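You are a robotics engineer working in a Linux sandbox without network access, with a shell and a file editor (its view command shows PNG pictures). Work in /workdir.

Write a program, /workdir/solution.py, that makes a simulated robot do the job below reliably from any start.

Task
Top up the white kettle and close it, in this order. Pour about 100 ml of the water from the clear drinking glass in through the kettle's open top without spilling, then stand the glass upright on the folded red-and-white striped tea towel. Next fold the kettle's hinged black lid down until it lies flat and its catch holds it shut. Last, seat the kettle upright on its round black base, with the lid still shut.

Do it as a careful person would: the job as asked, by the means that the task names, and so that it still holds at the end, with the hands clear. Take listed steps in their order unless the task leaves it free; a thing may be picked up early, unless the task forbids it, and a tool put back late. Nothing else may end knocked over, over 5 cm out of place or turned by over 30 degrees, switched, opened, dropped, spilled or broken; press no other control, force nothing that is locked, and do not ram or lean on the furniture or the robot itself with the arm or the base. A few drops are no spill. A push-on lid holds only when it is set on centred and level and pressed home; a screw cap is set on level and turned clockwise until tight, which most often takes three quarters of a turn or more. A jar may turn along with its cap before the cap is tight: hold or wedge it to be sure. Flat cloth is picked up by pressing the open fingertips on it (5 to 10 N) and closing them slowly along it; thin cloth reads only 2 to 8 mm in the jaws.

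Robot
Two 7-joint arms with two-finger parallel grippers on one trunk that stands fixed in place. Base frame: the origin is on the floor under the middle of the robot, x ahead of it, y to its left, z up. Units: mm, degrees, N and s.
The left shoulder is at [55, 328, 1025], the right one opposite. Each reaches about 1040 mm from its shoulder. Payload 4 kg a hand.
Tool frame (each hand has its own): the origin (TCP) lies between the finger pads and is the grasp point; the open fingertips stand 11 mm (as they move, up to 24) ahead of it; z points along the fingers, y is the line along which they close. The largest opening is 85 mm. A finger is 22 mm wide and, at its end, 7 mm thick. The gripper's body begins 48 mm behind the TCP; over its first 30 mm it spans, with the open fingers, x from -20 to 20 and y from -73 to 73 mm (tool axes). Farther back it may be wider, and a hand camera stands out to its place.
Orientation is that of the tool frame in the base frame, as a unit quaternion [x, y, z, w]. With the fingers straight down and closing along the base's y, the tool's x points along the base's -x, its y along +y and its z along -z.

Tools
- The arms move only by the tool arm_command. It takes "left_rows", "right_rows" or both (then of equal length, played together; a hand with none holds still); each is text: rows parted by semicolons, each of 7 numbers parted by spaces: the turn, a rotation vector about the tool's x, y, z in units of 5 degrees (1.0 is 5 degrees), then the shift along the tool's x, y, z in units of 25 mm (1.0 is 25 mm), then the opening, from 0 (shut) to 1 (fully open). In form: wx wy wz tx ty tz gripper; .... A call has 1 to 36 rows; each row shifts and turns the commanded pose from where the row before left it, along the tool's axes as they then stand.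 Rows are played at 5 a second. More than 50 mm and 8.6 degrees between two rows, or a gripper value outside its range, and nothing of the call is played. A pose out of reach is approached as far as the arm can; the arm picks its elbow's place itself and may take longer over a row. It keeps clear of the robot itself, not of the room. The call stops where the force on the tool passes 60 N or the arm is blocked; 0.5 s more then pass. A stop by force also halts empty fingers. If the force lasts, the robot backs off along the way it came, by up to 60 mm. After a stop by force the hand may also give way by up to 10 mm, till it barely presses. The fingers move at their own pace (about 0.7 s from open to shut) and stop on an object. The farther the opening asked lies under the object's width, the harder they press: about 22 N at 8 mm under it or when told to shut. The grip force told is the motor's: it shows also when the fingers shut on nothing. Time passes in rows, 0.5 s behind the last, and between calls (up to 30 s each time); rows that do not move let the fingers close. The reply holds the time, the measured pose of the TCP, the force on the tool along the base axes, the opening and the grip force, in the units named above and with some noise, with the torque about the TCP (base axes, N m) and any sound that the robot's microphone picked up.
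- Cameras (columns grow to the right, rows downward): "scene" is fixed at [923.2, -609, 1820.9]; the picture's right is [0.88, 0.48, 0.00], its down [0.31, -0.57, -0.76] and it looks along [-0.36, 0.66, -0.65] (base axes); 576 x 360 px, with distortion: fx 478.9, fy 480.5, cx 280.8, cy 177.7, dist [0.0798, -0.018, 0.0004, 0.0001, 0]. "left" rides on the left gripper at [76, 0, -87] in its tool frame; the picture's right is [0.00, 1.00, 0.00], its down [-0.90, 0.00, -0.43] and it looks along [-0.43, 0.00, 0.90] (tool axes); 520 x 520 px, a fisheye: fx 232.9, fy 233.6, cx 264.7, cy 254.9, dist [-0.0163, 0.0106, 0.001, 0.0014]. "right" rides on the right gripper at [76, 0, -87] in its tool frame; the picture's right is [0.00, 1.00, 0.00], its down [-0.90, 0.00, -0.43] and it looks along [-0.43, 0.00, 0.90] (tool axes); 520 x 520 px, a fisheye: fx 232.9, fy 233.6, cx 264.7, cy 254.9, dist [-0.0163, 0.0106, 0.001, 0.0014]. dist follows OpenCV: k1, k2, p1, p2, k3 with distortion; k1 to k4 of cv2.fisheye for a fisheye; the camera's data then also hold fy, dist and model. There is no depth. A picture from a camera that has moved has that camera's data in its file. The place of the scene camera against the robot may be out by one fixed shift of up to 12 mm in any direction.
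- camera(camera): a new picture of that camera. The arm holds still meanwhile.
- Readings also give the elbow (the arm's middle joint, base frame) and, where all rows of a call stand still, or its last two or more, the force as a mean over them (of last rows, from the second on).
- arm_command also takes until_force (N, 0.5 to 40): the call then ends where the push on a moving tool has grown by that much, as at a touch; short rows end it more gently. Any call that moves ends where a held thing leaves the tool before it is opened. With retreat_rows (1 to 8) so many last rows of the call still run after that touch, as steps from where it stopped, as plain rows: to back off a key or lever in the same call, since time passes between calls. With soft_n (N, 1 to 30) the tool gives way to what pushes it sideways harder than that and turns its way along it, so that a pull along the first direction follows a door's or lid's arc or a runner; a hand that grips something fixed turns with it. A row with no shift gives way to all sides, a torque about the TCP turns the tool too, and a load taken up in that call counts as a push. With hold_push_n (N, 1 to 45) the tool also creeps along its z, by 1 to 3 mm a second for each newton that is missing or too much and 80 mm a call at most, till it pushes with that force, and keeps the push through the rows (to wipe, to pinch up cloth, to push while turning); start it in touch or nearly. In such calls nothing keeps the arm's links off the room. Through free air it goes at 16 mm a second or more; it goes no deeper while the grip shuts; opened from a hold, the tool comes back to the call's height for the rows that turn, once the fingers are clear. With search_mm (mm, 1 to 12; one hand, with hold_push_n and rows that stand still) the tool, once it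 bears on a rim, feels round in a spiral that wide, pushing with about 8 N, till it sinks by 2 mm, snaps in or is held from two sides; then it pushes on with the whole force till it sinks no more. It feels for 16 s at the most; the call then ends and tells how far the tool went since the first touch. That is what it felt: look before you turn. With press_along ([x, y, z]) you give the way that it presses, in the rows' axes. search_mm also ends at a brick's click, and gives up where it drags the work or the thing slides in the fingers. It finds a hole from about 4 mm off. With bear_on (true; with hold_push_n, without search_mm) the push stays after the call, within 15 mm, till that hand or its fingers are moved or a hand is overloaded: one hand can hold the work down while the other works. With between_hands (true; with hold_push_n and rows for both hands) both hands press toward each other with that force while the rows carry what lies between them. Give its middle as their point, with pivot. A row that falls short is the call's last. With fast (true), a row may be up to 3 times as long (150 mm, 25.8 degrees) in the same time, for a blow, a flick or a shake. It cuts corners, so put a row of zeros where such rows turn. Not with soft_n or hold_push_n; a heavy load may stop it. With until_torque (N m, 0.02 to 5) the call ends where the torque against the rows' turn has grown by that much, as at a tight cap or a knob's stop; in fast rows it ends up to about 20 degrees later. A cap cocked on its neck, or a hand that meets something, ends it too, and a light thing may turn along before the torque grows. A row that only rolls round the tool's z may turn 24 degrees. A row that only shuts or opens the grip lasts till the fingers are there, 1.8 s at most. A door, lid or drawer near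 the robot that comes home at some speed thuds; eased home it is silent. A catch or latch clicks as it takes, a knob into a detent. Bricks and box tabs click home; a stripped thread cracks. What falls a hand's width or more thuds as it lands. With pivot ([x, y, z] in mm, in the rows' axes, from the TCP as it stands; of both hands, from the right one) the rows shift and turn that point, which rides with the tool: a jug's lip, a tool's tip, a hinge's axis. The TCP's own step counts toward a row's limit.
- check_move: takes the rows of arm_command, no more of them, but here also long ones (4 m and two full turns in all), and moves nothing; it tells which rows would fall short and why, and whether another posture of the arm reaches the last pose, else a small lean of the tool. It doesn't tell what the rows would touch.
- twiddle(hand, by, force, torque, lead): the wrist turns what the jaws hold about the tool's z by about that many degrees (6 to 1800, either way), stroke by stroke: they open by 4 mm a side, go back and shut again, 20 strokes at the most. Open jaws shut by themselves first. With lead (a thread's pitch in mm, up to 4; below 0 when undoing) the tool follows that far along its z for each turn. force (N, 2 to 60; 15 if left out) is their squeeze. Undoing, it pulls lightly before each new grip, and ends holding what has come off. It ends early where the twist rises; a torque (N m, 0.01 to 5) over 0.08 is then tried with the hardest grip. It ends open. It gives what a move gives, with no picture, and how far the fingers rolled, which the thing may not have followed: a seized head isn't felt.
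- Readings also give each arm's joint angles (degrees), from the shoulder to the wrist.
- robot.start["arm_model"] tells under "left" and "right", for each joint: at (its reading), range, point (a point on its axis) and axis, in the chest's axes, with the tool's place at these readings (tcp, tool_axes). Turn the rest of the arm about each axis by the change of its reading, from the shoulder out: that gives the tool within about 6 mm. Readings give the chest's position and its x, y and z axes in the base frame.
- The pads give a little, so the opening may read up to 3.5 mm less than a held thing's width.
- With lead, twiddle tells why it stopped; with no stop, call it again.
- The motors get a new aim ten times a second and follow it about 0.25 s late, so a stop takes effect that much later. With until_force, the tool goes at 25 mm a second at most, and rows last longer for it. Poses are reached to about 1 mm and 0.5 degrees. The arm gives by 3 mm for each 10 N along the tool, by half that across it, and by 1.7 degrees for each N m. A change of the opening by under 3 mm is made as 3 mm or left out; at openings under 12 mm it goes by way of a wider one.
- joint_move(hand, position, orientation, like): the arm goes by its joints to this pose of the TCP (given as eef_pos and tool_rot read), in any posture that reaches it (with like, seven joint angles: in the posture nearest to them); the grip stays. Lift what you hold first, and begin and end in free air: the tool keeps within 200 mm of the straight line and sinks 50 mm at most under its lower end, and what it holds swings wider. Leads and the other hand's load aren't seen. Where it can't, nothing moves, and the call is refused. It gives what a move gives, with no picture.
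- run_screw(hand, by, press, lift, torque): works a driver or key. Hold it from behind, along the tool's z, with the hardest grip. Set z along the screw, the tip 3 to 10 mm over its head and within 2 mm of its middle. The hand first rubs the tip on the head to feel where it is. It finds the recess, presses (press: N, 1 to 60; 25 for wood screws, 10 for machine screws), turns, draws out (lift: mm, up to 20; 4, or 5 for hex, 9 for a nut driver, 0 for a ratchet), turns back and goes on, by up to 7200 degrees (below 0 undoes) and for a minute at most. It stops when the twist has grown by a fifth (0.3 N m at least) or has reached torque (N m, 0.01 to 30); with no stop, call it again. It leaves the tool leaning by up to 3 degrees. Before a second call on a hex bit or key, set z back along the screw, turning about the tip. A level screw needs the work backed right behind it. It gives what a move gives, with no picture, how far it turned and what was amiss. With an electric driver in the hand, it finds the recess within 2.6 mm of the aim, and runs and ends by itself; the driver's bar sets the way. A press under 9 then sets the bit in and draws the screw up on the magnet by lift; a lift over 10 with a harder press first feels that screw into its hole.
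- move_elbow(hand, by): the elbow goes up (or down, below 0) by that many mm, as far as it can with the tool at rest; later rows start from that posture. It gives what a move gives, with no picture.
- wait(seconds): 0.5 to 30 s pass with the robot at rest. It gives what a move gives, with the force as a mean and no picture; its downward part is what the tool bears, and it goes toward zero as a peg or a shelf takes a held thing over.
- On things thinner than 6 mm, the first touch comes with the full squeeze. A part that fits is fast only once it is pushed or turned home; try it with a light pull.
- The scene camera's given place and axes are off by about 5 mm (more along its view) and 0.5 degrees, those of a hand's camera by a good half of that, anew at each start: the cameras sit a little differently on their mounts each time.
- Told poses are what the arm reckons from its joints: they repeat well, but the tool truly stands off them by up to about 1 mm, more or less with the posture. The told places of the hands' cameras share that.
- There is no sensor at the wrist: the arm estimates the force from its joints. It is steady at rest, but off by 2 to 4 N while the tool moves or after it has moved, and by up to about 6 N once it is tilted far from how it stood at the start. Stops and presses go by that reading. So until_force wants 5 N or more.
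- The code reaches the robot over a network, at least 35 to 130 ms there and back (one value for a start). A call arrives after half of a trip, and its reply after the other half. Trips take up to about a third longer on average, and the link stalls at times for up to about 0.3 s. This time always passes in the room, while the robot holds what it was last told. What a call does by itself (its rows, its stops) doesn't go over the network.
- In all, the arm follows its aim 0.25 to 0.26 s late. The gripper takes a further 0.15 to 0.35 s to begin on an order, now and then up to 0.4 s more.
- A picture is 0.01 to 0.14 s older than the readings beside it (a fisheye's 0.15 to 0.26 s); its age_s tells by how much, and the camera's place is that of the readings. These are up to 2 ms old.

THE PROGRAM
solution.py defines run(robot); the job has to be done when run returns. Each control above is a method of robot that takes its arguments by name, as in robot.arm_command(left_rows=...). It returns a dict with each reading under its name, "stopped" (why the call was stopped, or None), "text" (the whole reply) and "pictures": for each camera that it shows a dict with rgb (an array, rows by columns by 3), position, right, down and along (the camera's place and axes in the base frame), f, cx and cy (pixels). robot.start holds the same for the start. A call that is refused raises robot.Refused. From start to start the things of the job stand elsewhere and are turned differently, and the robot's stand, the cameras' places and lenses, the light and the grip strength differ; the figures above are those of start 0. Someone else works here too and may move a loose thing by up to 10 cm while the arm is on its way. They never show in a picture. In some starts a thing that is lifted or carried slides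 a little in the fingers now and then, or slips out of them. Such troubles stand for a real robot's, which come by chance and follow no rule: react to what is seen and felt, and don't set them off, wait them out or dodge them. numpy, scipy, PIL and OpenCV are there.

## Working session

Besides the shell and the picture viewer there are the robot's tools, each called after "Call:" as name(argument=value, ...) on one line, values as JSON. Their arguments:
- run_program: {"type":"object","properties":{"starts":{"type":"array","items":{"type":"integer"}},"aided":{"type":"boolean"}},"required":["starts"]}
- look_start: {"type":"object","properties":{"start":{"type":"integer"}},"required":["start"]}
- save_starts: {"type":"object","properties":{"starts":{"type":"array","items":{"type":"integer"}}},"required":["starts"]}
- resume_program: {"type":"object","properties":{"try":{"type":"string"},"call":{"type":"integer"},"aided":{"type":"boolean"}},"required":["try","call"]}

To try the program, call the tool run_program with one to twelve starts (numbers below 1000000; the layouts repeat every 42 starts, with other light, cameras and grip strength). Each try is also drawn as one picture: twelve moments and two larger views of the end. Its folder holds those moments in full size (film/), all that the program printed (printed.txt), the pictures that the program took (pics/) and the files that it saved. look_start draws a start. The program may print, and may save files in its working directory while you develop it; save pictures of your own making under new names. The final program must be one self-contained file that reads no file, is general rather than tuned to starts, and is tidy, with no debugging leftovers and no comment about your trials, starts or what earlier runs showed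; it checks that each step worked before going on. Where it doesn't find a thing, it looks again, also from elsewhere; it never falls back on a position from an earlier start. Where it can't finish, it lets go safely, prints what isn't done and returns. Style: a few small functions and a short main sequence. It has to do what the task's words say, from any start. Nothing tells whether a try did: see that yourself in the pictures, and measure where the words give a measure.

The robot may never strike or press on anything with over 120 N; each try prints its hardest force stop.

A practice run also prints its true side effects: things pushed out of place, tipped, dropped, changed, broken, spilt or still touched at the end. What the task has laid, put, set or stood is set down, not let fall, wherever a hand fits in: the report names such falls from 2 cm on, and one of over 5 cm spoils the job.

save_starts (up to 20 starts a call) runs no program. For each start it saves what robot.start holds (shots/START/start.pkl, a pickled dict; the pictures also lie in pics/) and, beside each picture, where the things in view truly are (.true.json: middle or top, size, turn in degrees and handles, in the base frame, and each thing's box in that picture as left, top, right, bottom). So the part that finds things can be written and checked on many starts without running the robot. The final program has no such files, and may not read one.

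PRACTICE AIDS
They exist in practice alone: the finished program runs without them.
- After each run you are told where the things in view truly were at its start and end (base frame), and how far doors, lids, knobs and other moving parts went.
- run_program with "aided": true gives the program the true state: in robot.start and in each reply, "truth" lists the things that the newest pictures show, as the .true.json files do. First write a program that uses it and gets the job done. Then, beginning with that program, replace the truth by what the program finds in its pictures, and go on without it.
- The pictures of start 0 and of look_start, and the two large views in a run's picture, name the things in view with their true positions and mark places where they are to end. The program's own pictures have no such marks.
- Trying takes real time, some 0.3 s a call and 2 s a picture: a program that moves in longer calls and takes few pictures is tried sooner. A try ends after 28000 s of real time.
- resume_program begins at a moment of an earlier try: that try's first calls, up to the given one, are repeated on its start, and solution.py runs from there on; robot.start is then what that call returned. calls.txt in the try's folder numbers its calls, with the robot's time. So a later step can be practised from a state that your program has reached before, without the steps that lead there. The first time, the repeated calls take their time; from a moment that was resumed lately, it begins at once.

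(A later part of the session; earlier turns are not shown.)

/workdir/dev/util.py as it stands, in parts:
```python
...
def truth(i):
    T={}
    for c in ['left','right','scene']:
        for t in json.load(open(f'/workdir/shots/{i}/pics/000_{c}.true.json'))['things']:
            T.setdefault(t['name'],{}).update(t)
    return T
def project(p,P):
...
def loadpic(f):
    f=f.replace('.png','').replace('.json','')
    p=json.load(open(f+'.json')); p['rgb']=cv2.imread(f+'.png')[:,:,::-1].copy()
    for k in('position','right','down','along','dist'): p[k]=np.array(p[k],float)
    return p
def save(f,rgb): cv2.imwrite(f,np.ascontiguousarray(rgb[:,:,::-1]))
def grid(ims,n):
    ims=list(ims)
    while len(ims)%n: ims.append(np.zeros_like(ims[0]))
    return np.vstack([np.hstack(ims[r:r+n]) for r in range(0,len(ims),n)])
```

```bash
cd /workdir; sed -n 830,1240p solution.py
```

```text
    inward = short * heading(bearing(arm.shoulder - world["base"][:3, 3]))
    shifts = [pose(shift) for shift in (inward + 85 * UP, inward + 14 * UP, 14 * UP, 0 * UP)]
    ways = {yaw: shifts @ seating(world, grip, yaw) for yaw in range(-180, 180, 5)}
    return {yaw: [nose_up(way[0]), *way[1:]] for yaw, way in ways.items()}


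def from_afar(plans):
    """The plans that lead somewhere, begun 100 mm farther back."""
    return {key: [pose(100 * unit((plan[0] - plan[1])[:3, 3])) @ plan[0], *plan] for key, plan in plans.items() if plan[1:]}


def seat_score(arm, world, grip):
    """How well the kettle can be seated with that grip, and how far short of the base it then comes down."""
    room = Room(arm, world, ("base",), ("kettle", grip), HOOK_OPENING)
    scores = {short: room.best_score(seat_plans(arm, world, grip, short)) for short in (0, 15, 30, 45, 60)}
    return max((min(score, 20) - short / 2 - 50 * (score < 3 * LEAST), short) for short, score in scores.items())


def hook_score(arm, world, side):
    return Room(arm, world, ("kettle",), ("kettle", kettle_grip(side))).best_score({side: hook_plan(world, side)})


def lid_score(arm, world):
    return Room(arm, world, ("kettle",), opening=0).best_score(lid_plans(world)) if world.lid_angle else ENOUGH


def pour_score(arm, world, pitch):
    grip = glass_grip(pitch)
    return Room(arm, world, (), ("glass", grip), 76).best_score(pour_plans(world, grip))


def glass_score(arm, world, pitch):
    """How well the glass can be taken and stood with the hand at that pitch."""
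    room, grip = Room(arm, world, ("glass", "towel")), glass_grip(pitch)
    return min(room.best_score(take_plans(world, grip)), room.best_score(stand_plans(world, grip)))


def can_slide(arm, world, stages):
    """Whether the kettle keeps clear of the other things on its way, and can be pinched for each stroke."""
    room = Room(arm, world, ("kettle",), opening=PINCH_OPENING)
    clear = room.clearance(placed(blend(stages, 15, 8), SHAPES["kettle"])).min(1)
    return clear.min() > min(clear[0] - 2, 10) and all(
        room.best_score(pinch_plans(world.but(kettle=start), end)) > 2 * LEAST for start, end in zip(stages, stages[1:]))


def next_stroke(arm, world, score):
    """The first stroke toward the place where the kettle scores best, for the least turning and drawing nearer."""
    kettle = world["kettle"]
    best, stroke, inward = score(world), None, (arm.shoulder - kettle[:3, 3]) * [1, 1, 0]
    pulls = [pull for pull in (0, 60, 120, 180) if not pull or np.linalg.norm(inward) - pull > 600]
    for cost, turn, pull in sorted((4 + abs(turn) / 25 + pull / 30, turn, pull)
                                   for turn in range(-165, 166, 15) for pull in pulls if turn or pull):
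        drawn, spun = pose(pull * unit(inward)) @ kettle, kettle @ pose(turn=turn * UP)
        goal = drawn @ pose(turn=turn * UP)
        if ENOUGH - cost > best and (value := score(world.but(kettle=goal)) - cost) > best:
            ways = ([kettle, drawn, goal], [kettle, spun, goal]) if turn and pull else ([kettle, goal],)
            for degrees, way in itertools.product((61, 31), ways):
                if can_slide(arm, world, stages := blend(way, 75, degrees)):
                    best, stroke = value, np.linalg.inv(kettle) @ stages[1]
                    break
    return stroke


# ---------------------------------------------------------------- finding the things
# An edge is three rows: a point, the way from it to the brighter side, and the surface's normal. It shows
# where the view grazes that surface; a border between colours has a zero normal and shows from all sides.

def round_edges(profile, bright=1, step=6):
    """The outline of a round surface; the profile gives radius, height and the normal's rise."""
    return np.vstack([np.stack([ring(r, z, 48), -bright * normals, normals], 1) for r, z, rise in line(profile, step)
                      for normals in [ring(*heading(rise)[:2], 48)]])


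def border(points, toward_bright):
    return np.stack(np.broadcast_arrays(points, toward_bright, 0.0), 1)


def bar_edges(curve, radius):
    """The outline of a dark bar that bends in the xz plane."""
    across = np.cross(unit(np.gradient(curve, axis=0)), [0, 1, 0])
    normals = np.vstack([x * across + [0, y, 0] for x, y, _ in ring(1, 0, 48)])
    return np.stack([np.tile(curve, (48, 1)) + radius * normals, normals, normals], 1)


def moved(transform, edges):
    return edges @ transform[:3, :3].T + np.outer([1, 0, 0], transform[:3, 3])


# For each thing: its traits in a picture, how much they vary, and the outline of what has these traits.
LOOKS = {"kettle": ((0.45, -0.09, 0.05, 0.05), (0.5, 0.06, 0.05, 0.3),
                    [(75, 13.5, -70), (78.5, 20, 0), (77.5, 45, 3), (74, 80, 6), (62, 188, 6)]),
         "towel": ((0, 0.5, 0.03, 0), (9, 0.25, 0.1, 9), [(88, 14, -80), (88, 16, 80)]),
         "base": ((-0.5, -0.07, 0.07, 0.1), (0.18, 0.04, 0.03, 0.2), [(88, 0, -80), (89.5, 2, 0), (89, 21, 0), (87, 23, 80)]),
         "bottle": ((0.55, -0.33, 0.13, 0), (0.4, 0.1, 0.06, 9), [(30, 0, -80), (31, 3, 0), (31, 135, 0), (18, 165, 80)]),
         "tin": ((-0.1, -0.22, -0.12, 0), (0.4, 0.08, 0.07, 9), [(36, 0, -80), (37, 3, 0), (37, 72, 0)]),
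         "glass": ((0.07, -0.08, 0.04, 0.45), (0.14, 0.03, 0.025, 0.2), [(32, 3, -80), (34, 6, 0), (37, 58, 0), (36, 60, 80)])}
ROUND = ("glass", "base")
BY_CHANCE = 0.08
LEAST_CONTRAST = {"kettle": 0.17, "towel": 0.45, "base": 0.12, "glass": 0.07}


def kettle_edges(lid_angle):
    lid = round_edges([(57.5, -3, -90), (58.5, -1, 0), (57.5, 1, 55), (35, 7, 75), (15, 10, 85)], -1)
    handle = line([(70, 0, 180), (100, 0, 180), (117, 0, 173), (124, 0, 156), (128.5, 0, 71), (120, 0, 51),
                   (100, 0, 42), (85, 0, 42)], 5)
    out = ring(1, 0, 72)
    mouth = out * np.interp(out[:, :1], [-1, -0.97, -0.87], [71, 63, 55.5]) + KETTLE_TOP * UP
    gauge = line([(77.5, 0, 40), (74, 0, 80), (67, 0, 143)], 4)
    return np.vstack([round_edges(LOOKS["kettle"][2], step=4), border(mouth, out), bar_edges(handle, 10.3),
                      moved(lid_frame(lid_angle) @ pose((-61.5, 0, 0)), lid[lid[:, 0, 0] > -44]),
                      *(moved(pose(turn=(9.6 * side - 102) * UP), border(gauge, (0, side, 0))) for side in (1, -1))])


def colour_edges(name):
    """The edges of what has the thing's colour; the tin has it only on its label."""
    outline = round_edges(LOOKS[name][2])
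    return np.vstack([outline, border(ring(37, 75, 48), -UP)]) if name == "tin" else outline


def exact_edges(name, lid_angle):
    """The edges by which a thing is placed exactly, each kind under the name of the image that shows it."""
    if name == "kettle":
        return {"light": kettle_edges(lid_angle)}
    if name == "towel":
        hem = line([(79, -72, 6), (79, 72, 6)], 9)
        return {"red_or_white": np.vstack([moved(pose(turn=yaw * UP), border(hem, (-depth, 0, 0)))
                                           for yaw in (0, 90, 180, 270) for depth in (2, 4, 6)])}
    outline = LOOKS[name][2]
    if name == "glass":
        dark = round_edges([(38.4 + 1.4 * x, GLASS_TOP + 1.4 * y, bearing((x, y)) % 360) for x, y, _ in ring(1, 0, 12)], -1)
    else:
        dark = np.vstack([round_edges(outline, -1), border(ring(87, BASE_TOP, 48), ring(1, 0, 48))])
    return {"light": dark, "coolness": round_edges(outline, 2.2)}


def blockers(world, fitted):
    """Spheres inside the kettle and the glass, which hide what lies behind them."""
    lid = placed(lid_frame(world.lid_angle), np.vstack([ring(38, 4, 9), ring(12, 4, 3)]) - [60, 0, 0])
    foot = np.insert(ring(70, 8, 30 * (fitted == "base")), 3, 12, axis=1)
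    inside = {"kettle": np.vstack([[(0, 0, 45, 72), (0, 0, 75, 71), (0, 0, 105, 68), (0, 0, 136, 60)], foot,
                                   np.insert(HANDLE[::2], 3, 8, axis=1), np.insert(lid, 3, 12, axis=1)]),
              "glass": np.array([(0, 0, 20, 33), (0, 0, 45, 35)]) * (fitted != "glass")}
    return np.vstack([NO_SPHERES] + [carried(world[name], inside[name]) for name in inside if name in world])


def likeness(picture, name):
    """How much each place of the picture looks like the thing, from 0 to 1."""
    traits, spread, _ = LOOKS[name]
    return cv2.blur(np.exp(-np.sum(((picture.traits - traits) / spread) ** 2, 2) / 2), (5, 5)) / 2


def small_moves(axes, sizes, about=np.zeros(3)):
    """All moves with these sizes in mm along the axes 0 to 2, and at 100 mm from the axes 3 to 5 about those."""
    moves = np.array(list(itertools.product(sizes, repeat=len(axes)))) @ np.eye(6)[list(axes)]
    return np.array([pose(about + move[:3], 0.57 * move[3:]) for move in moves]) @ pose(-about)


class Fit:
    """Tells how well poses of a thing lay its edges on those in the pictures; a rough fit goes by its colour."""

    def __init__(self, pictures, world, name, rough=False):
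        self.name, self.world = name, world
        if rough:
            self.layers = [(colour_edges(name), picture, likeness(picture, name)) for picture in pictures]
        else:
            self.layers = [(edges, picture, getattr(picture, kind))
                           for kind, edges in exact_edges(name, world.lid_angle).items() for picture in pictures]

    def in_view(self, place):
        """The layers, each with only those edges that show of a thing at the place. Of the kettle's in line, one counts."""
        spheres = blockers(self.world.but(**{self.name: place}), self.name)
        for edges, picture, image in self.layers:
            points, _, normals = moved(place, edges).swapaxes(0, 1)
            rays = unit(points - picture.eye)
            shown = np.flatnonzero(np.abs(np.sum(rays * normals, 1)) < 0.065)
            if self.name == "kettle":
                cells = np.round(rays[shown] * np.linalg.norm(place[:3, 3] - picture.eye) / 2) @ [1e8, 1e4, 1]
                shown = shown[np.unique(cells, return_index=True)[1]]
            shown = shown[picture.sees(points[shown], spheres)]
            if len(shown):
                yield edges[shown], picture, image

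    def scores(self, start, moves, blur):
        """The contrast along the edges in view, for each of the small moves in the thing's own frame."""
        total = np.zeros(len(moves))
        for edges, picture, image in self.in_view(start):
            pixel = np.linalg.norm(placed(start, edges[:, 0]) - picture.eye, axis=1, keepdims=True) / picture.data["f"]
            across = np.hypot(blur, pixel) * edges[:, 1]
            bright, dark = (picture.sample(image, placed(start @ moves, edges[:, 0] + side * across)) for side in (1, -1))
            total += np.sum(np.tanh(2 * (bright - dark)) - BY_CHANCE, 1)
        return total

    def due(self, place):
        """The least score that a thing at the place would have."""
        return LEAST_CONTRAST[self.name] * sum(len(edges) for edges, _, _ in self.in_view(place))

    def best(self, start, moves, blur, anchor=None):
        """The best score and pose of the moves; each mm from the anchor costs a point, or less for the faint base."""
        scores, places = self.scores(start, moves, blur), start @ moves
        if anchor is not None:
            scores -= np.linalg.norm((places - anchor) * [70, 70, 70, 1], axis=(1, 2)) * (0.4 if self.name == "base" else 1)
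        return scores.max(), places[scores.argmax()]

    def refine(self, start):
        """Climb to the best pose near the start; gives its score too. Only a kettle in the air or on its base may tilt."""
        if self.name == "base":
            start = self.best(start, small_moves((0, 1), np.arange(-24, 25, 2)), 1.5, start)[1]
        free = self.name == "kettle" and start[2, 3] > WORKTOP + 3
        place, axes = start, range(6) if free else (0, 1) if self.name in ROUND else (0, 1, 5)
        for step in (4, 2, 1, 0.5):
            moves = small_moves(axes, [0, step, -step], free * np.array([50, 0, 130]))
            for _ in range(5):
                (score, place), last = self.best(place, moves, max(0.7 * step, 1), start), place
                if np.allclose(place, last):
                    break
        return score, place

    def settle(self, start):
        """The best score and pose of a standing thing within some 20 mm of the start, turned any way."""
        step = 1.5 if self.name == "glass" else 4
        place = self.best(start, small_moves((0, 1), np.arange(-21, 22, step)), 0.7 * step)[1]
        if self.name in ROUND:
            return self.refine(place)
        moves = small_moves((0, 1), (0, 4, -4))
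        turns = best_first(self.best(place @ pose(turn=yaw * UP), moves, 3) for yaw in np.arange(0, 360, 3.75))
        return best_first(self.refine(place) for _, place in turns[:3])[0]


def best_first(found):
    return sorted(found, key=lambda scored: -scored[0])


def candidates(pictures, world, name, tiles, count):
    """The places on the tiles, squares of 60 mm, where the outline of the thing's colour shows best."""
    fit, moves = Fit(pictures, world, name, rough=True), small_moves((0, 1), np.arange(-25, 26, 10))
    blur, found = 0.27 * LOOKS[name][2][1][0], []
    for score, place in best_first(fit.best(pose(tile), moves, blur) for tile in tiles):
        if len(found) < count and all(apart(place, other)[0] > 3 * blur for _, other in found):
            found.append((score, place))
    return found


# ---------------------------------------------------------------- keeping track

SEEN = {"kettle": 90, "towel": 60, "base": 18, "bottle": 45, "tin": 30, "glass": 30}
BYSTANDERS = ("bottle", "tin")
NEARBY = grid(*[np.arange(-120, 121, 60)] * 2, [0]).reshape(-1, 3)


def search(pictures, world, name, tiles, *guesses):
    """The scores and poses, best first, of a standing thing on the tiles or near the guesses; a bystander's are rough."""
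    found = candidates(pictures, world, name, tiles, 8 if name == "glass" else 3)
    if name in BYSTANDERS:
        return found
    return best_first(map(Fit(pictures, world, name).settle, [*guesses, *(place for _, place in found)]))


def is_free(world, place):
    """Whether no bystander, which might be taken for another thing, stands there."""
    return all(apart(place, world[name])[0] > 45 for name in BYSTANDERS if name in world)


def discover(pictures, world):
    """Place the things by these pictures, a bystander even if little of it shows. Tells whether all were plain."""
    plain = True
    for name, least in SEEN.items():
        score, place = search(pictures, world, name, world.tiles)[0]
        plain &= score > least
        if score > (2 if name in BYSTANDERS else least):
            world[name] = place
    return plain


def follow_up(pictures, world, name):
    """The pose of a thing at its known place or, if it fits clearly better there, nearby; None if it does not show.

    The kettle's round body fits at any turn, so even a fair score leaves its pose in doubt.
    """
    fit = Fit(pictures, world, name)
    score, place = fit.refine(world[name])
    due = fit.due(place) * (1 if name == "kettle" else 0.6)
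    found = [(score, place if score > max(SEEN[name] / 2, due) else None)]
    if score < (2.5 * due if name == "kettle" else due - SEEN[name] / 6):
        guesses = [pose(shift) @ place for shift in 0.7 * NEARBY] if name in ROUND else [place]
        tiles = [world.resting(name, pose(shift) @ place)[:3, 3] for shift in NEARBY]
        for score, other in search(pictures, world, name, tiles, *guesses):
            mm, degrees = apart(place, other)
            if score > max(SEEN[name], fit.due(other)) and is_free(world, other):
                found.append((score - SEEN[name] * (30 + mm + degrees / 2 * (name == "kettle")) / 120, other))
    return best_first(found)[0][1]


def displacement(name, before, after):
    """How far a thing has moved; the turn only counts for the kettle, at its handle."""
    mm, degrees = apart(before, after)
    return max(mm, 2 * degrees * (name == "kettle"))


def spot_bystander(pictures, world, name):
    """Place a bystander anew if it shows clearly better than at its known place."""
    known = [world[name][:3, 3]] if name in world else []
    score, place = search(pictures, world, name, known + NEARBY if known else world.tiles)[0]
    if score > SEEN[name] and (not known or score > 1.4 * search(pictures, world, name, known)[0][0]):
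        world[name] = place


def read_lid(pictures, world):
    """The lid's angle, open or shut. It takes clear signs to change the last one, and the dark mouth can pass for a lid."""
    def score(angle):
        trial = world.but()
        trial.lid_angle = angle
        bonus = 23 * (angle == world.lid_angle) + 15 * (angle == LID_OPEN)
        return Fit(pictures, trial, "kettle").best(world["kettle"], np.eye(4)[None], 2)[0] + bonus

    return max((0, LID_OPEN), key=score)


def fit_rim(picture, glass):
    """The pose of the held glass, which may have slid along its axis, from the dark line of its rim."""
    lines = np.tanh(3 * cv2.morphologyEx(picture.light, cv2.MORPH_BLACKHAT, np.ones((11, 11))))
    lines, rim = cv2.GaussianBlur(lines, (0, 0), 1), ring(38.3, GLASS_TOP, 120)
    slides = np.array([pose(shift) for shift in itertools.product(range(-7, 8), range(-3, 4), range(-45, 26))])
    for moves in (slides, *[small_moves((0, 1, 2, 4), np.arange(-1, 1.1, 0.5), GLASS_TOP * UP)] * 3):
        places = glass @ moves
        glass = places[picture.sample(lines, placed(places, rim)).sum(1).argmax()]
    return glass


def fit_hooked(fit, kettle):
    """The pose of the hooked kettle, which may have swung about its handle."""
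    def swung(yaw):
        return kettle @ turned(np.eye(4), (-3 * np.sign(yaw), 0, yaw), np.array([118, 0, 168]))

    shifts = small_moves((0, 1, 2), np.arange(-24, 25, 8))
    far = best_first(fit.best(swung(yaw), shifts, 5) for yaw in (20, -20, 35, -35))[0][1]
    return best_first(fit.refine(guess) for guess in (kettle, swung(7), swung(-7), far))[0][1]


BOWL = np.array([(31.5, 8.0), (37.2, GLASS_TOP)])
CAPACITY = 333.0
VOLUMES = np.arange(5.0, 300.0)
LIP_HEAD = 3.5


def volume_under(glass, levels):
    """The ml that the glass holds up to each level."""
    radii, heights = np.linspace(*BOWL, 85).T
    dry = glass[2, 3] + heights * glass[2, 2] - np.reshape(levels, (-1, 1))
    dry = np.clip(dry / np.hypot(radii * np.hypot(*glass[2, :2]), 0.6), -1, 1)
    return CAPACITY * np.average(np.arccos(dry) - dry * np.sqrt(1 - dry ** 2), 1, radii ** 2) / np.pi


def tilt_to_keep(volume):
    """The tilt at which that much stays in the glass; the flow ends with the water a little over the lip."""
    tilts = np.arange(90, 20, -2)
    kept = [volume_under(pose(turn=(0, tilt, 0)) @ pose(-BOWL[1, 0] * heading(0) - GLASS_TOP * UP), LIP_HEAD)[0]
            for tilt in tilts]
    return np.interp(volume, kept, tilts)


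def fill_scores(picture, glass):
    """For each volume, how well the far edge of its surface shows; the water is darker and cooler than the air."""
    low, high = (placed(glass, ring(radius, height, 96)) for radius, height in BOWL)
    levels = np.arange(low[:, 2].min(), high[:, 2].min(), 0.25)
    part = (levels[:, None] - low[:, 2]) / (high - low)[:, 2]
    shore, up = low + part[..., None] * (high - low), 1.3 * unit(high - low)
    far = np.sum(unit(shore - picture.eye) * unit(high - high.mean(0)), -1) > 0.25
    contrast = sum(np.tanh(3 * (picture.sample(image, shore + up) - picture.sample(image, shore - up)))
                   for image in (picture.light, -picture.coolness))
    return np.interp(VOLUMES, volume_under(glass, levels), np.sum(contrast * (far & (0 < part) & (part < 0.93)), 1))


def track_load(arm, world, pictures):
    """Correct the held thing's place in the hand; a look at the glass also tells of its fill."""
    arm.check()
    name, grip = arm.load
    if name == "glass":
        world[name] = fit_rim(pictures[0], arm.pose @ arm.first_grip)
        world.fill = world.fill + fill_scores(pictures[0], world[name])
    else:
        world[name] = fit_hooked(Fit(pictures, world, name), arm.pose @ grip)
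    arm.load = name, np.linalg.inv(arm.pose) @ world[name]


def observe(arm, world, target=None):
    """Look, and correct the places of the load, the target and whatever has been moved. Tells if the target showed."""
    pictures, shown = arm.look(), False
    if arm.load:
        track_load(arm, world, pictures)
    for name in LEAST_CONTRAST:
        if name == target or name not in (arm.holding, *world.done_with):
            place = follow_up(pictures, world, name)
            if place is not None and (name == target or displacement(name, world[name], place) > 20):
                world[name] = place
                shown |= name == target
    for name in BYSTANDERS:
        spot_bystander(pictures, world, name)
    if shown and target == "kettle":
        world.lid_angle = read_lid(pictures, world)
    return shown


# ---------------------------------------------------------------- the steps

PORTION = 100.0


def overlook(arm, middle):
    """Raise the arm over the worktop; gives three pictures from its hand and one of the scene."""
    raised, views, pictures = arm.pose, overview(arm, middle), []
    raised[:3, 3] = arm.shoulder + 300 * heading(bearing(raised[:3, 3] - arm.shoulder)) + 255 * UP
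```

```bash
cd /workdir; sed -n 1240,1644p solution.py
```

```text
    raised[:3, 3] = arm.shoulder + 300 * heading(bearing(raised[:3, 3] - arm.shoulder)) + 255 * UP
    arm.go([raised])
    arm.unwind(arm.postures(views[0][None], 0, np.zeros(7))[0])
    for view in views:
        arm.go([view])
        pictures.append(arm.look())
    return [hand for hand, _ in pictures] + [pictures[-1][1]]


def calibrate(arm, pictures, plane):
    """Learn from the granite how the cameras sit and show colours; gives the corrected pictures and the bare granite."""
    errors = camera_errors(pictures[:4], plane)
    kinds = [0, 0, 0, 1, 1]
    pictures = [Picture(picture.data, picture.body, errors[kind]) for picture, kind in zip(pictures, kinds)]
    bare = bare_worktop(pictures[:3], plane)
    spots = plane[bare][None, ::7]
    colours = [picture.sample(cv2.blur(picture.colour, (7, 7)), spots)[picture.sees(spots, NO_SPHERES)] for picture in pictures]
    learnt = [(errors[0], np.median(np.vstack(colours[:3]), 0)), (errors[1], np.median(colours[3], 0))]
    arm.cameras = dict(zip(arm.cameras, learnt))
    return [Picture(picture.data, picture.body, *learnt[kind]) for picture, kind in zip(pictures, kinds)], bare


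def find_all(arm, world, pictures, middle):
    """Find the things; while some are hidden, look behind the kettle and around the worktop, above an unseen kettle."""
    if discover(pictures, world):
        return
    kettle = world.get("kettle", pose(middle))[:3, 3]
    for spot in [kettle + 160 * heading(bearing(kettle - pictures[0].eye)), *(middle + ring(200, 0, 5))]:
        if go_to(arm, world, view_plans(world, spot + (40 if "kettle" in world else 260) * UP)) is not None:
            pictures += arm.look()
        if discover(pictures, world) or set(SEEN) - set(world) <= set(BYSTANDERS):
            return
    raise Unfinished("not all things can be found")


def survey(robot):
    """Choose the arm that is nearer to the work, and find the walls and the things."""
    arms = [Arm(robot, hand) for hand in ("left", "right")]
    first = Picture(robot.start["pictures"]["scene"], np.vstack([arm.body for arm in arms]))
    middle = worktop_middle(first)
    arm, idle = sorted(arms, key=lambda arm: np.linalg.norm(arm.shoulder - middle))
    arm.other = idle
    plane = middle + grid(*[np.arange(-600, 600, 2.5)] * 2, [0])[:, :, 0]
    pictures, bare = calibrate(arm, [*overlook(arm, middle), first], plane)
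    normals, distances = find_walls(plane, bare, arm.shoulder)
    idle_limbs = line([*idle.chain(idle.joints)[1][1:], idle.pose[:3, 3]], 25)
    own_body = np.vstack([*(idle_limbs[:, None] + 5.5 * STAR), *(MAST[:, None] + 4 * STAR), arm.shoulder + COLUMN])
    world = World((normals, distances), own_body, worktop_tiles(plane, bare, normals, distances))
    find_all(arm, world, pictures, middle)
    footprints = np.vstack([placed(world[name], SHAPES[name]) for name in world if name not in BYSTANDERS])
    world.walls = normals, np.maximum(distances, np.max(footprints @ normals.T, 0) + 2)
    world.found = dict(world)
    return arm, world


def travel(arm, world, plan, lean):
    """Go to the plan's start; if need be, the empty hand first unwinds its wrist high over the worktop."""
    room, start = Room(arm, world, (), arm.load, arm.width), (arm.pose, arm.lean)
    legs = room.route(start, arm.joints, plan, lean)
    if not legs and not arm.load:
        yaw = bearing(world["kettle"][:3, 3] + world["towel"][:3, 3] - 2 * arm.shoulder)
        rests = {bend: arm.senses * [yaw, 8, 0, 90, 0, bend, 0] for bend in (-20, 20)}
        for rest in rests.values():
            legs = legs or room.route((arm.chain(rest)[0], 0), rest, plan, lean)
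            if legs:
                break
        rising = legs and room.route(start, arm.joints, [arm.chain(rests[np.copysign(20, arm.joints[5])])[0]], 0)
        if not rising:
            return False
        for leg in rising:
            arm.take(*leg)
        arm.unwind(rests[np.copysign(20, arm.joints[5])])
        arm.take([arm.chain(rest)[0]], [rest])
    for leg in legs or ():
        arm.take(*leg)
    return legs is not None


def go_to(arm, world, plans, touched=(), to_hold=None):
    """Go to the start of the best plan that can be reached; gives its key, or None."""
    room = Room(arm, world, touched, arm.load or to_hold, arm.width)
    for key, lean in itertools.islice(ranked(room, plans, arm.pose), 12):
        with contextlib.suppress(arm.robot.Refused):
            if travel(arm, world, plans[key], lean):
                return key
    return None


def look_for(arm, world, name):
    """Look for a thing from several places around the one where it was last seen, and at last all over the worktop."""
    pictures = []
    for spot in world[name][:3, 3] + ring(120, 40, 4):
        if go_to(arm, world, view_plans(world, spot, arm.load)) is not None:
            if observe(arm, world, name):
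                return
            pictures += arm.look()
    for score, place in search(pictures, world, name, world.tiles):
        if score > 2 * SEEN[name] and is_free(world, place):
            world[name] = place
            return
    raise Unfinished(f"the {name} cannot be found")


def approach(arm, world, name, planner, touching=True, to_hold=None):
    """Go to the start of the best plan and look at the thing from there; plan anew if something has moved.

    The open lid falls at a touch, so the kettle is first looked at from farther off.
    """
    if name == "kettle" and world.lid_angle and go_to(arm, world, from_afar(planner()), (name,) * touching) is not None:
        observe(arm, world, name)
    for attempt in range(5):
        key, before = go_to(arm, world, planner(), (name,) * touching, to_hold), world.but()
        if key is None:
            raise NoWay(f"there is no clear way to the {name}")
        if not observe(arm, world, name) and not attempt and not arm.hooks:
            look_for(arm, world, name)
        elif all(displacement(other, before[other], world[other]) < 15 for other in before if other != arm.holding):
            plans = planner()
            if key in plans:
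                return key, plans[key]
    raise Unfinished(f"the {name} does not stay in its place")


def inspect(arm, world, name):
    approach(arm, world, name, lambda: view_plans(world, world[name][:3, 3] + 20 * UP), touching=False)


def arrange_kettle(arm, world, score):
    """Slide and turn the kettle, stroke by stroke, if that makes room for the steps to come."""
    for _ in range(8):
        stroke = next_stroke(arm, world, score)
        if stroke is None:
            return
        arm.grip(PINCH_OPENING)
        try:
            _, plan = approach(arm, world, "kettle", lambda: pinch_plans(world, world["kettle"] @ stroke))
        except NoWay:
            return
        arm.follow(plan[:2], 15, until_force=15)
        if apart(arm.pose, plan[1])[0] < 5 and 3 < arm.grip(0) < 28:
            arm.guide(plan[1:-1])
            world["kettle"] = world["kettle"] @ stroke
            plan.reverse()
        arm.grip(PINCH_OPENING)
        arm.go(plan[:1], 15)
        observe(arm, world, "kettle")


def set_down(arm, expected):
    """Lower the tool until it bears at the expected height, or again and again above it."""
    for _ in range(3):
        arm.follow([pose(-8 * UP) @ expected], 3, until_force=8)
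        if arm.pose[2, 3] < expected[2, 3] + 3:
            return


def take_glass(arm, world):
    """Lift the glass; if it slides in the fingers as it comes up, set it down and take it anew."""
    unhindered = {pitch: glass_score(arm, world.but(kettle=pose(-1000 * UP)), pitch) for pitch in GLASS_GRIPS}
    pitch = max(GLASS_GRIPS, key=lambda pitch: unhindered[pitch] - pitch / 3)
    arrange_kettle(arm, world, lambda world: min(pour_score(arm, world, pitch),
                                                 ENOUGH + glass_score(arm, world, pitch) - unhindered[pitch]))
    arm.grip(OPEN)
    inspect(arm, world, "glass")
    for attempt in range(4):
        _, plan = approach(arm, world, "glass", lambda: take_plans(world, glass_grip(pitch)))
        arm.go(plan[:2], 12)
        arm.load, arm.first_grip, world.fill = ("glass", glass_grip(pitch)), glass_grip(pitch), 0
        arm.taken_from = arm.pose @ arm.first_grip
        arm.grip(0)
        if arm.holds():
            arm.follow(plan[2:], 6)
        if arm.holds():
            observe(arm, world)
            if apart(arm.load[1], arm.first_grip)[0] < 12 or attempt > 1:
                return
            set_down(arm, arm.taken_from @ np.linalg.inv(arm.load[1]))
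        world["glass"], arm.load = arm.taken_from, None
        arm.grip(OPEN)
        arm.go(plan[:1], 15)
    raise Unfinished("the glass cannot be held")


def pour(arm, world):
    """Gauge the water, tilt the glass as far as keeps all but the portion, gauge again and top up if need be."""
    if not arm.load:
        take_glass(arm, world)
    (yaw, side), plan = approach(arm, world, "kettle", lambda: pour_plans(world, arm.load[1]), False)
    if arm.heard_click or not world.lid_angle:
        raise Unfinished("the kettle's lid is not open")

    def tilt(end, step):
        start = tilt_of(arm.load_pose)
        tilts = np.linspace(start, end, 2 + int(abs(end - start) / step))[1:]
        arm.glide([pouring(world, arm.load[1], yaw, side, angle) for angle in tilts], 20)

    def gauge(*tilts):
        for angle in tilts:
            tilt(angle, 6)
            track_load(arm, world, arm.look())
        return VOLUMES[world.fill.argmax()]

    try:
        left = gauge(0, 15, 30)
        aim = world.to_keep = world.to_keep or max(left - PORTION, 15)
        for _ in range(3):
            if left < world.to_keep + 10:
                break
            tilt(tilt_to_keep(aim), 2)
            arm.call("wait", seconds=2)
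            world.fill = -np.abs(VOLUMES - world.to_keep)
            left = gauge(30, 10, 20, 30)
            aim -= left - world.to_keep
    finally:
        tilt(0, 6)
    arm.go(plan[:1], 20)
    poured = PORTION + world.to_keep - left
    if poured < 0.75 * PORTION:
        raise Unfinished(f"only {poured:.0f} ml were poured")
    print(f"About {poured:.0f} ml were poured.")


def stand_glass(arm, world):
    if not arm.load:
        take_glass(arm, world)
    _, plan = approach(arm, world, "towel", lambda: stand_plans(world, arm.load[1]))
    arm.go(plan[:2], 15)
    set_down(arm, plan[2])
    world["glass"], arm.load = pose(TOWEL_TOP * UP) @ standing(arm.load_pose), None
    arm.grip(OPEN)
    arm.go(plan[3:], 12)
    if not observe(arm, world, "glass"):
        inspect(arm, world, "glass")
    if apart(world["glass"], world["towel"])[0] > 55:
        raise Unfinished("the glass does not stand on the towel")
    world.done_with = "glass", "towel"


def seat_scores(arm, world):
    return {side: seat_score(arm, world, kettle_grip(side))[0] for side in (1, -1)}


def draw_base(arm, world):
    """Draw the base a little nearer, if the arm is too weak to hold the kettle over it."""
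    if max(seat_scores(arm, world).values()) < 0 and apart(world["base"], world.found["base"])[0] < 10:
        pull = 35 * heading(bearing(arm.shoulder - world["base"][:3, 3]))
        arm.grip(0)
        with contextlib.suppress(NoWay):
            arm.go(approach(arm, world, "base", lambda: draw_plans(world, pull))[1], 5)
            world["base"] = pose(pull) @ world["base"]
            observe(arm, world, "base")


def best_side(arm, world):
    """Make the kettle ready for shutting and lifting, and tell from which side to hook its handle."""
    draw_base(arm, world)
    seats = seat_scores(arm, world)

    def carry_score(world, side):
        return ENOUGH if world.seated else min(hook_score(arm, world, side), ENOUGH + seats[side] - max(seats.values()))

    arrange_kettle(arm, world, lambda world: min(lid_score(arm, world), max(carry_score(world, side) for side in seats)))
    return max(seats, key=lambda side: carry_score(world, side))


def shut_lid(arm, world):
    """Push the lid down until its catch clicks and it is seen to stay flat."""
    best_side(arm, world)
    arm.grip(0)
    for _ in range(3):
        _, plan = approach(arm, world, "kettle", lambda: lid_plans(world))
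        arm.follow(plan[:-2], 12)
        set_down(arm, plan[-2])
        arm.go(plan[-1:])
        world.lid_angle = 0 if arm.heard_click else world.lid_angle
        observe(arm, world, "kettle")
        if arm.heard_click and not world.lid_angle:
            return
    if world.lid_angle:
        raise Unfinished("the lid does not stay shut")


def hook_kettle(arm, world, side):
    """Hook the handle and lift the kettle. Tells whether it hangs as it should; if not, it is down again."""
    arm.grip(OPEN)
    inspect(arm, world, "kettle")
    _, plan = approach(arm, world, "kettle", lambda: {side: hook_plan(world, side)}, to_hold=("kettle", kettle_grip(side)))
    arm.go(plan[:2], 12)
    arm.tare, arm.taken_from = arm.tare + arm.weight, world["kettle"]
    arm.go(plan[2:3], 5)
    arm.grip(HOOK_OPENING)
    arm.load = "kettle", hanging_grip(side)
    arm.follow([pose(22 * UP) @ plan[2]], 4)
    if arm.weight > 8:
        arm.go(plan[3:], 6)
        observe(arm, world)
        if apart(arm.load[1], hanging_grip(side))[1] < 18:
            return True
    arm.go(plan[2:3], 4)
    return False


def lower_kettle(arm, world, side):
    """Bring the kettle down into the base, as long as it weighs on the hand.

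    A cord across the dish draws the base aside meanwhile, and tilts the kettle so that its foot slides to the high side.
    """
    if arm.aloft:
        short = seat_score(arm, world, hanging_grip(side))[1]
        arm.go(approach(arm, world, "base", lambda: seat_plans(arm, world, hanging_grip(side), short))[1][1:2], 6)
    yaw, base = bearing(arm.pose[:3, 2]), world["base"]
    for _ in range(3):
        observe(arm, world, "base")
        if arm.weight < 5:
            return
        if world.off_centre < 10:
            break
        arm.follow([pose(14 * UP) @ seating(world, arm.load[1], yaw)], 3)
    lead = 0.3 * (world["base"] - base)[:3, 3] + 60 * arm.taken_from[:3, 2] * [1, 1, 0]
    arm.follow([pose(rise * UP + lead) @ seating(world, arm.load[1], yaw) for rise in (14, -6)], 2)


def unhook(arm, world):
    """Let the kettle stand where it is, and draw the hand out of its handle."""
    arm.follow([pose(-5 * UP) @ arm.pose], 3)
    observe(arm, world)
    low, away = arm.pose @ way_out(arm.load[1])
    world["kettle"], arm.load, arm.opening = world.resting("kettle", world["kettle"]), None, OPEN
    arm.go([low, low, away], 6)
    observe(arm, world, "kettle")


def carry_kettle(arm, world):
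    side = best_side(arm, world)
    if not world.seated:
        if hook_kettle(arm, world, side):
            lower_kettle(arm, world, side)
            world.allowance += 1.5
        unhook(arm, world)


def seat_kettle(arm, world):
    """Carry the kettle to its base, until it is seen to sit there with its lid shut."""
    for tries_left in (3, 2, 1, 0):
        arm.grip(OPEN)
        if world.over_base:
            inspect(arm, world, "kettle")
            observe(arm, world, "base")
        else:
            inspect(arm, world, "base")
        if world.lid_angle:
            shut_lid(arm, world)
        if world.seated:
            return
        if tries_left:
            carry_kettle(arm, world)
    raise Unfinished("the kettle does not sit on its base")


def let_go(arm, world):
    """Set a load down, where it came from if it is up in the air; then open the hand, back off and look."""
    if arm.load and arm.holds() and arm.aloft:
        down = arm.taken_from @ np.linalg.inv(arm.load[1])
        with contextlib.suppress(Unfinished):
            go_to(arm, world, {"back": [pose(60 * UP) @ down, down]}, ("base",))
    if arm.load and arm.holds():
        down = standing(arm.load_pose) @ np.linalg.inv(arm.load[1])
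        arm.follow([pose(10 * UP) @ down], 5, until_force=20)
        set_down(arm, down)
        if arm.hooks:
            return unhook(arm, world)
    if arm.load:
        world[arm.holding], arm.load = world.resting(arm.holding, arm.load_pose), None
    arm.grip(max(arm.opening, PINCH_OPENING) if arm.width < 50 else OPEN)
    back = arm.pose @ pose(-70 * UP)
    arm.follow([back, pose(30 * UP) @ back], 10)
    observe(arm, world)


def attempt(step, arm, world):
    """Do a step; after trouble of any kind, let go safely and have a further go. Tells whether it is done."""
    for _ in range(3):
        try:
            step(arm, world)
            return True
        except Exception as trouble:
            print(f"Trouble: {trouble}.")
            with contextlib.suppress(Unfinished, arm.robot.Refused):
                let_go(arm, world)
    return False


STEPS = {pour: "pouring the water", stand_glass: "standing the glass on the towel",
         shut_lid: "shutting the lid", seat_kettle: "seating the kettle on its base"}


def run(robot):
    to_do = list(STEPS)
    try:
        arm, world = survey(robot)
        while to_do and attempt(to_do[0], arm, world):
            del to_do[0]
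    except Exception as trouble:
        print(f"Trouble: {trouble}.")
    print("Not done: " + ", ".join(STEPS[step] for step in to_do) + "." if to_do else "All done.")
```

```bash
cd /workdir; cat dev/util.py; cat dev/show.py; cat dev/mka.sh dev/mk.sh; cat dev/x5.py; ls runs/089_start37822/pics | head -80; grep -n "" runs/089_start37822/calls.txt | cut -c1-150 | tail -70
```

```text
import pickle,json,numpy as np,cv2
def load(i): return pickle.load(open(f'/workdir/shots/{i}/start.pkl','rb'))
def truth(i):
    T={}
    for c in ['left','right','scene']:
        for t in json.load(open(f'/workdir/shots/{i}/pics/000_{c}.true.json'))['things']:
            T.setdefault(t['name'],{}).update(t)
    return T
def project(p,P):
    P=np.asarray(P,float)-p['position']
    x,y,z=P@np.array(p['right']),P@np.array(p['down']),P@np.array(p['along'])
    k=p['dist']
    if p['model']=='fisheye':
        r=np.hypot(x,y)+1e-9; t=np.arctan2(r,z); t2=t*t
        s=t*(1+t2*(k[0]+t2*(k[1]+t2*(k[2]+t2*k[3]))))/r
        u,v=x*s,y*s
    else:
        x,y=x/z,y/z; r2=x*x+y*y; s=1+r2*(k[0]+r2*(k[1]+r2*k[4]))
        u=x*s+2*k[2]*x*y+k[3]*(r2+2*x*x); v=y*s+k[2]*(r2+2*y*y)+2*k[3]*x*y
    return np.stack([p['cx']+p['f']*u,p['cy']+p['fy']*v],-1)
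def rect(p,xs,ys,z=910):
    X,Y=np.meshgrid(xs,ys,indexing='ij')
    uv=project(p,np.stack([X,Y,np.full_like(X,z,dtype=float)],-1)).astype(np.float32)
    return cv2.remap(p['rgb'],uv[...,0],uv[...,1],cv2.INTER_LINEAR)
def loadpic(f):
    f=f.replace('.png','').replace('.json','')
    p=json.load(open(f+'.json')); p['rgb']=cv2.imread(f+'.png')[:,:,::-1].copy()
    for k in('position','right','down','along','dist'): p[k]=np.array(p[k],float)
    return p
def save(f,rgb): cv2.imwrite(f,np.ascontiguousarray(rgb[:,:,::-1]))
def grid(ims,n):
    ims=list(ims)
    while len(ims)%n: ims.append(np.zeros_like(ims[0]))
    return np.vstack([np.hstack(ims[r:r+n]) for r in range(0,len(ims),n)])
import sys,glob,cv2,numpy as np
from util import grid
d=sys.argv[1]; pat=sys.argv[2]; n=int(sys.argv[3]) if len(sys.argv)>3 else 3; sc=float(sys.argv[4]) if len(sys.argv)>4 else 1
fs=sorted(glob.glob(f'/workdir/runs/{d}*/pics/{pat}.png'))
if len(sys.argv)>5: fs=eval('fs['+sys.argv[5]+']')
ims=[]
for f in fs:
    im=cv2.resize(cv2.imread(f),None,fx=sc,fy=sc,interpolation=cv2.INTER_CUBIC if sc>1 else cv2.INTER_AREA); cv2.putText(im,f.split('/')[-1][:-4],(2,14),0,0.5,(0,255,255),1); ims.append(im)
cv2.imwrite('/workdir/dev/v.png',grid(ims,n))
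cd /workdir/dev; cat p1.py p2a.py p2b.py p3.py p2c.py p2d.py p4.py devw.py aid.py "$@" > ../solution.py; python -m py_compile ../solution.py
cd /workdir/dev; cat p1.py p2a.py p2b.py p3.py p2c.py p2d.py p4.py > ../solution.py; python -m py_compile ../solution.py; rm -rf ../__pycache__
def twist_plans(world, turn):
    base=pose(world["base"][:3,3]); plans={}
    for yaw,pitch in itertools.product(range(-180,180,10),(35,45,60)):
        press=tool(BASE_FLOOR*UP,yaw,pitch)@pose((9,0,-11))
        goal=base@pose(turn=turn*UP)
        plans[yaw,pitch]=[base@pose(40*UP)@press,*blend([base,goal],25,5)@press,goal@pose(40*UP)@press]
    return plans
def _real(robot):
    arm,world=survey(robot)
    for turn in (-35,-35,-35,-35):
        key,plan=approach(arm,world,"base",lambda:twist_plans(world,turn))
        print(key,end=' ')
        arm.follow([pose(8*UP)@plan[1]],8)
        print(arm.follow([pose(-10*UP)@plan[1]],2,until_force=8)[:10],arm.pose[2,3]-plan[1][2,3],arm.read('ft_force'))
        dz=arm.pose[2,3]-plan[1][2,3]-11
        arm.guide([pose(dz*UP)@p for p in plan[1:-1]]); print(arm.read('ft_force')); arm.go(plan[-1:],10); observe(arm,world,'base')
        print(TRUTH['kettle base']['centre'],TRUTH['kettle base']['yaw'])
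    inspect(arm,world,'base')
000_left.json
000_left.png
000_right.json
000_right.png
000_scene.json
000_scene.png
010_left.json
010_left.png
011_scene.json
011_scene.png
014_left.json
014_left.png
015_scene.json
015_scene.png
018_left.json
018_left.png
019_scene.json
019_scene.png
033_left.json
033_left.png
034_scene.json
034_scene.png
056_left.json
056_left.png
057_scene.json
057_scene.png
065_left.json
065_left.png
066_scene.json
066_scene.png
071_left.json
071_left.png
072_scene.json
072_scene.png
075_left.json
075_left.png
076_scene.json
076_scene.png
079_left.json
079_left.png
080_scene.json
080_scene.png
083_left.json
083_left.png
084_scene.json
084_scene.png
087_left.json
087_left.png
088_scene.json
088_scene.png
094_left.json
094_left.png
095_scene.json
095_scene.png
098_left.json
098_left.png
099_scene.json
099_scene.png
102_left.json
102_left.png
103_scene.json
103_scene.png
106_left.json
106_left.png
107_scene.json
107_scene.png
115_left.json
115_left.png
116_scene.json
116_scene.png
124_left.json
124_left.png
125_scene.json
125_scene.png
142_left.json
142_left.png
143_scene.json
143_scene.png
147_left.json
147_left.png
159:159 233.2 s joint_move
160:160 236.6 s joint_move
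161:161 239.6 s joint_move
162:162 241.3 s joint_move
163:163 242.8 s joint_move
164:164 244.0 s joint_move
165:165 245.2 s wait
166:166 245.3 s camera
167:167 245.3 s camera
168:168 247.4 s joint_move
169:169 249.2 s joint_move
170:170 254.2 s joint_move
171:171 256.8 s joint_move
172:172 258.6 s joint_move
173:173 260.1 s joint_move
174:174 261.5 s joint_move
175:175 263.0 s joint_move
176:176 264.6 s joint_move
177:177 265.7 s joint_move
178:178 267.0 s wait
179:179 267.0 s camera
180:180 267.1 s camera
181:181 270.3 s arm_command
182:182 272.0 s arm_command
183:183 273.4 s arm_command
184:184 275.2 s arm_command
185:185 277.7 s arm_command
186:186 280.0 s arm_command
187:187 283.1 s arm_command
188:188 284.4 s wait
189:189 284.4 s camera
190:190 284.4 s camera
191:191 288.6 s joint_move
192:192 290.3 s joint_move
193:193 292.6 s joint_move
194:194 295.4 s joint_move
195:195 297.0 s joint_move
196:196 298.4 s joint_move
197:197 300.6 s joint_move
198:198 301.8 s wait
199:199 301.8 s camera
200:200 301.9 s camera
201:201 306.9 s arm_command
202:202 308.2 s wait
203:203 308.2 s camera
204:204 308.3 s camera
205:205 314.8 s arm_command
206:206 315.8 s arm_command
207:207 317.0 s wait
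208:208 317.0 s camera
209:209 317.1 s camera
210:210 321.6 s arm_command
211:211 322.3 s arm_command
212:212 325.2 s arm_command
213:213 326.5 s wait
214:214 326.6 s camera
215:215 326.6 s camera
216:216 328.1 s arm_command
217:217 329.7 s joint_move
218:218 331.2 s joint_move
219:219 332.8 s joint_move
220:220 334.4 s joint_move
221:221 336.1 s joint_move
222:222 337.8 s joint_move
223:223 339.1 s wait
224:224 339.1 s camera
225:225 339.2 s camera
226:226 341.2 s wait
227:227 341.2 s camera
228:228 341.3 s camera
```

```bash
cd /workdir/dev; cat > m1.py <<'E'
from util import *
import glob
# best view of base (hand camera) while kettle not yet there, for cord layouts
runs={}
for r in sorted(glob.glob('/workdir/runs/08[3-9]_start*')):
    s=int(r.split('start')[1]); runs[s%42]=r
ims=[]
for L in (0,8,9,10,12,14,22,25,32,35,36,41):
    r=runs[L]; T=truth(L); b=np.array(T['kettle base']['top'])
    best=None
    fs=sorted(glob.glob(r+'/pics/*_left.png')+glob.glob(r+'/pics/*_right.png'))
    fs=fs[:int(len(fs)*0.85)]
    for f in fs:
        p=loadpic(f); d=b-p['position']; n=np.linalg.norm(d)
        c=d@p['along']/n
        if c>0.85 and (best is None or n<best[0]): best=(n,f,p)
    n,f,p=best
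    uv=project(p,b+[30,-30,30]); x,y=[int(np.clip(v,130,390)) for v in uv]
    im=cv2.resize(p['rgb'][y-130:y+130,x-130:x+130],(400,400),interpolation=cv2.INTER_CUBIC)
    im=(255*(im/255)**0.7).astype(np.uint8)
    cv2.putText(im,f"L{L} yaw{T['kettle base']['yaw']:.0f} {b[:2]}",(2,14),0,0.5,(255,255,0),1)
    ims.append(im)
save('v.png',grid(ims,4))
E
python m1.py
```

```text
(no output)
```

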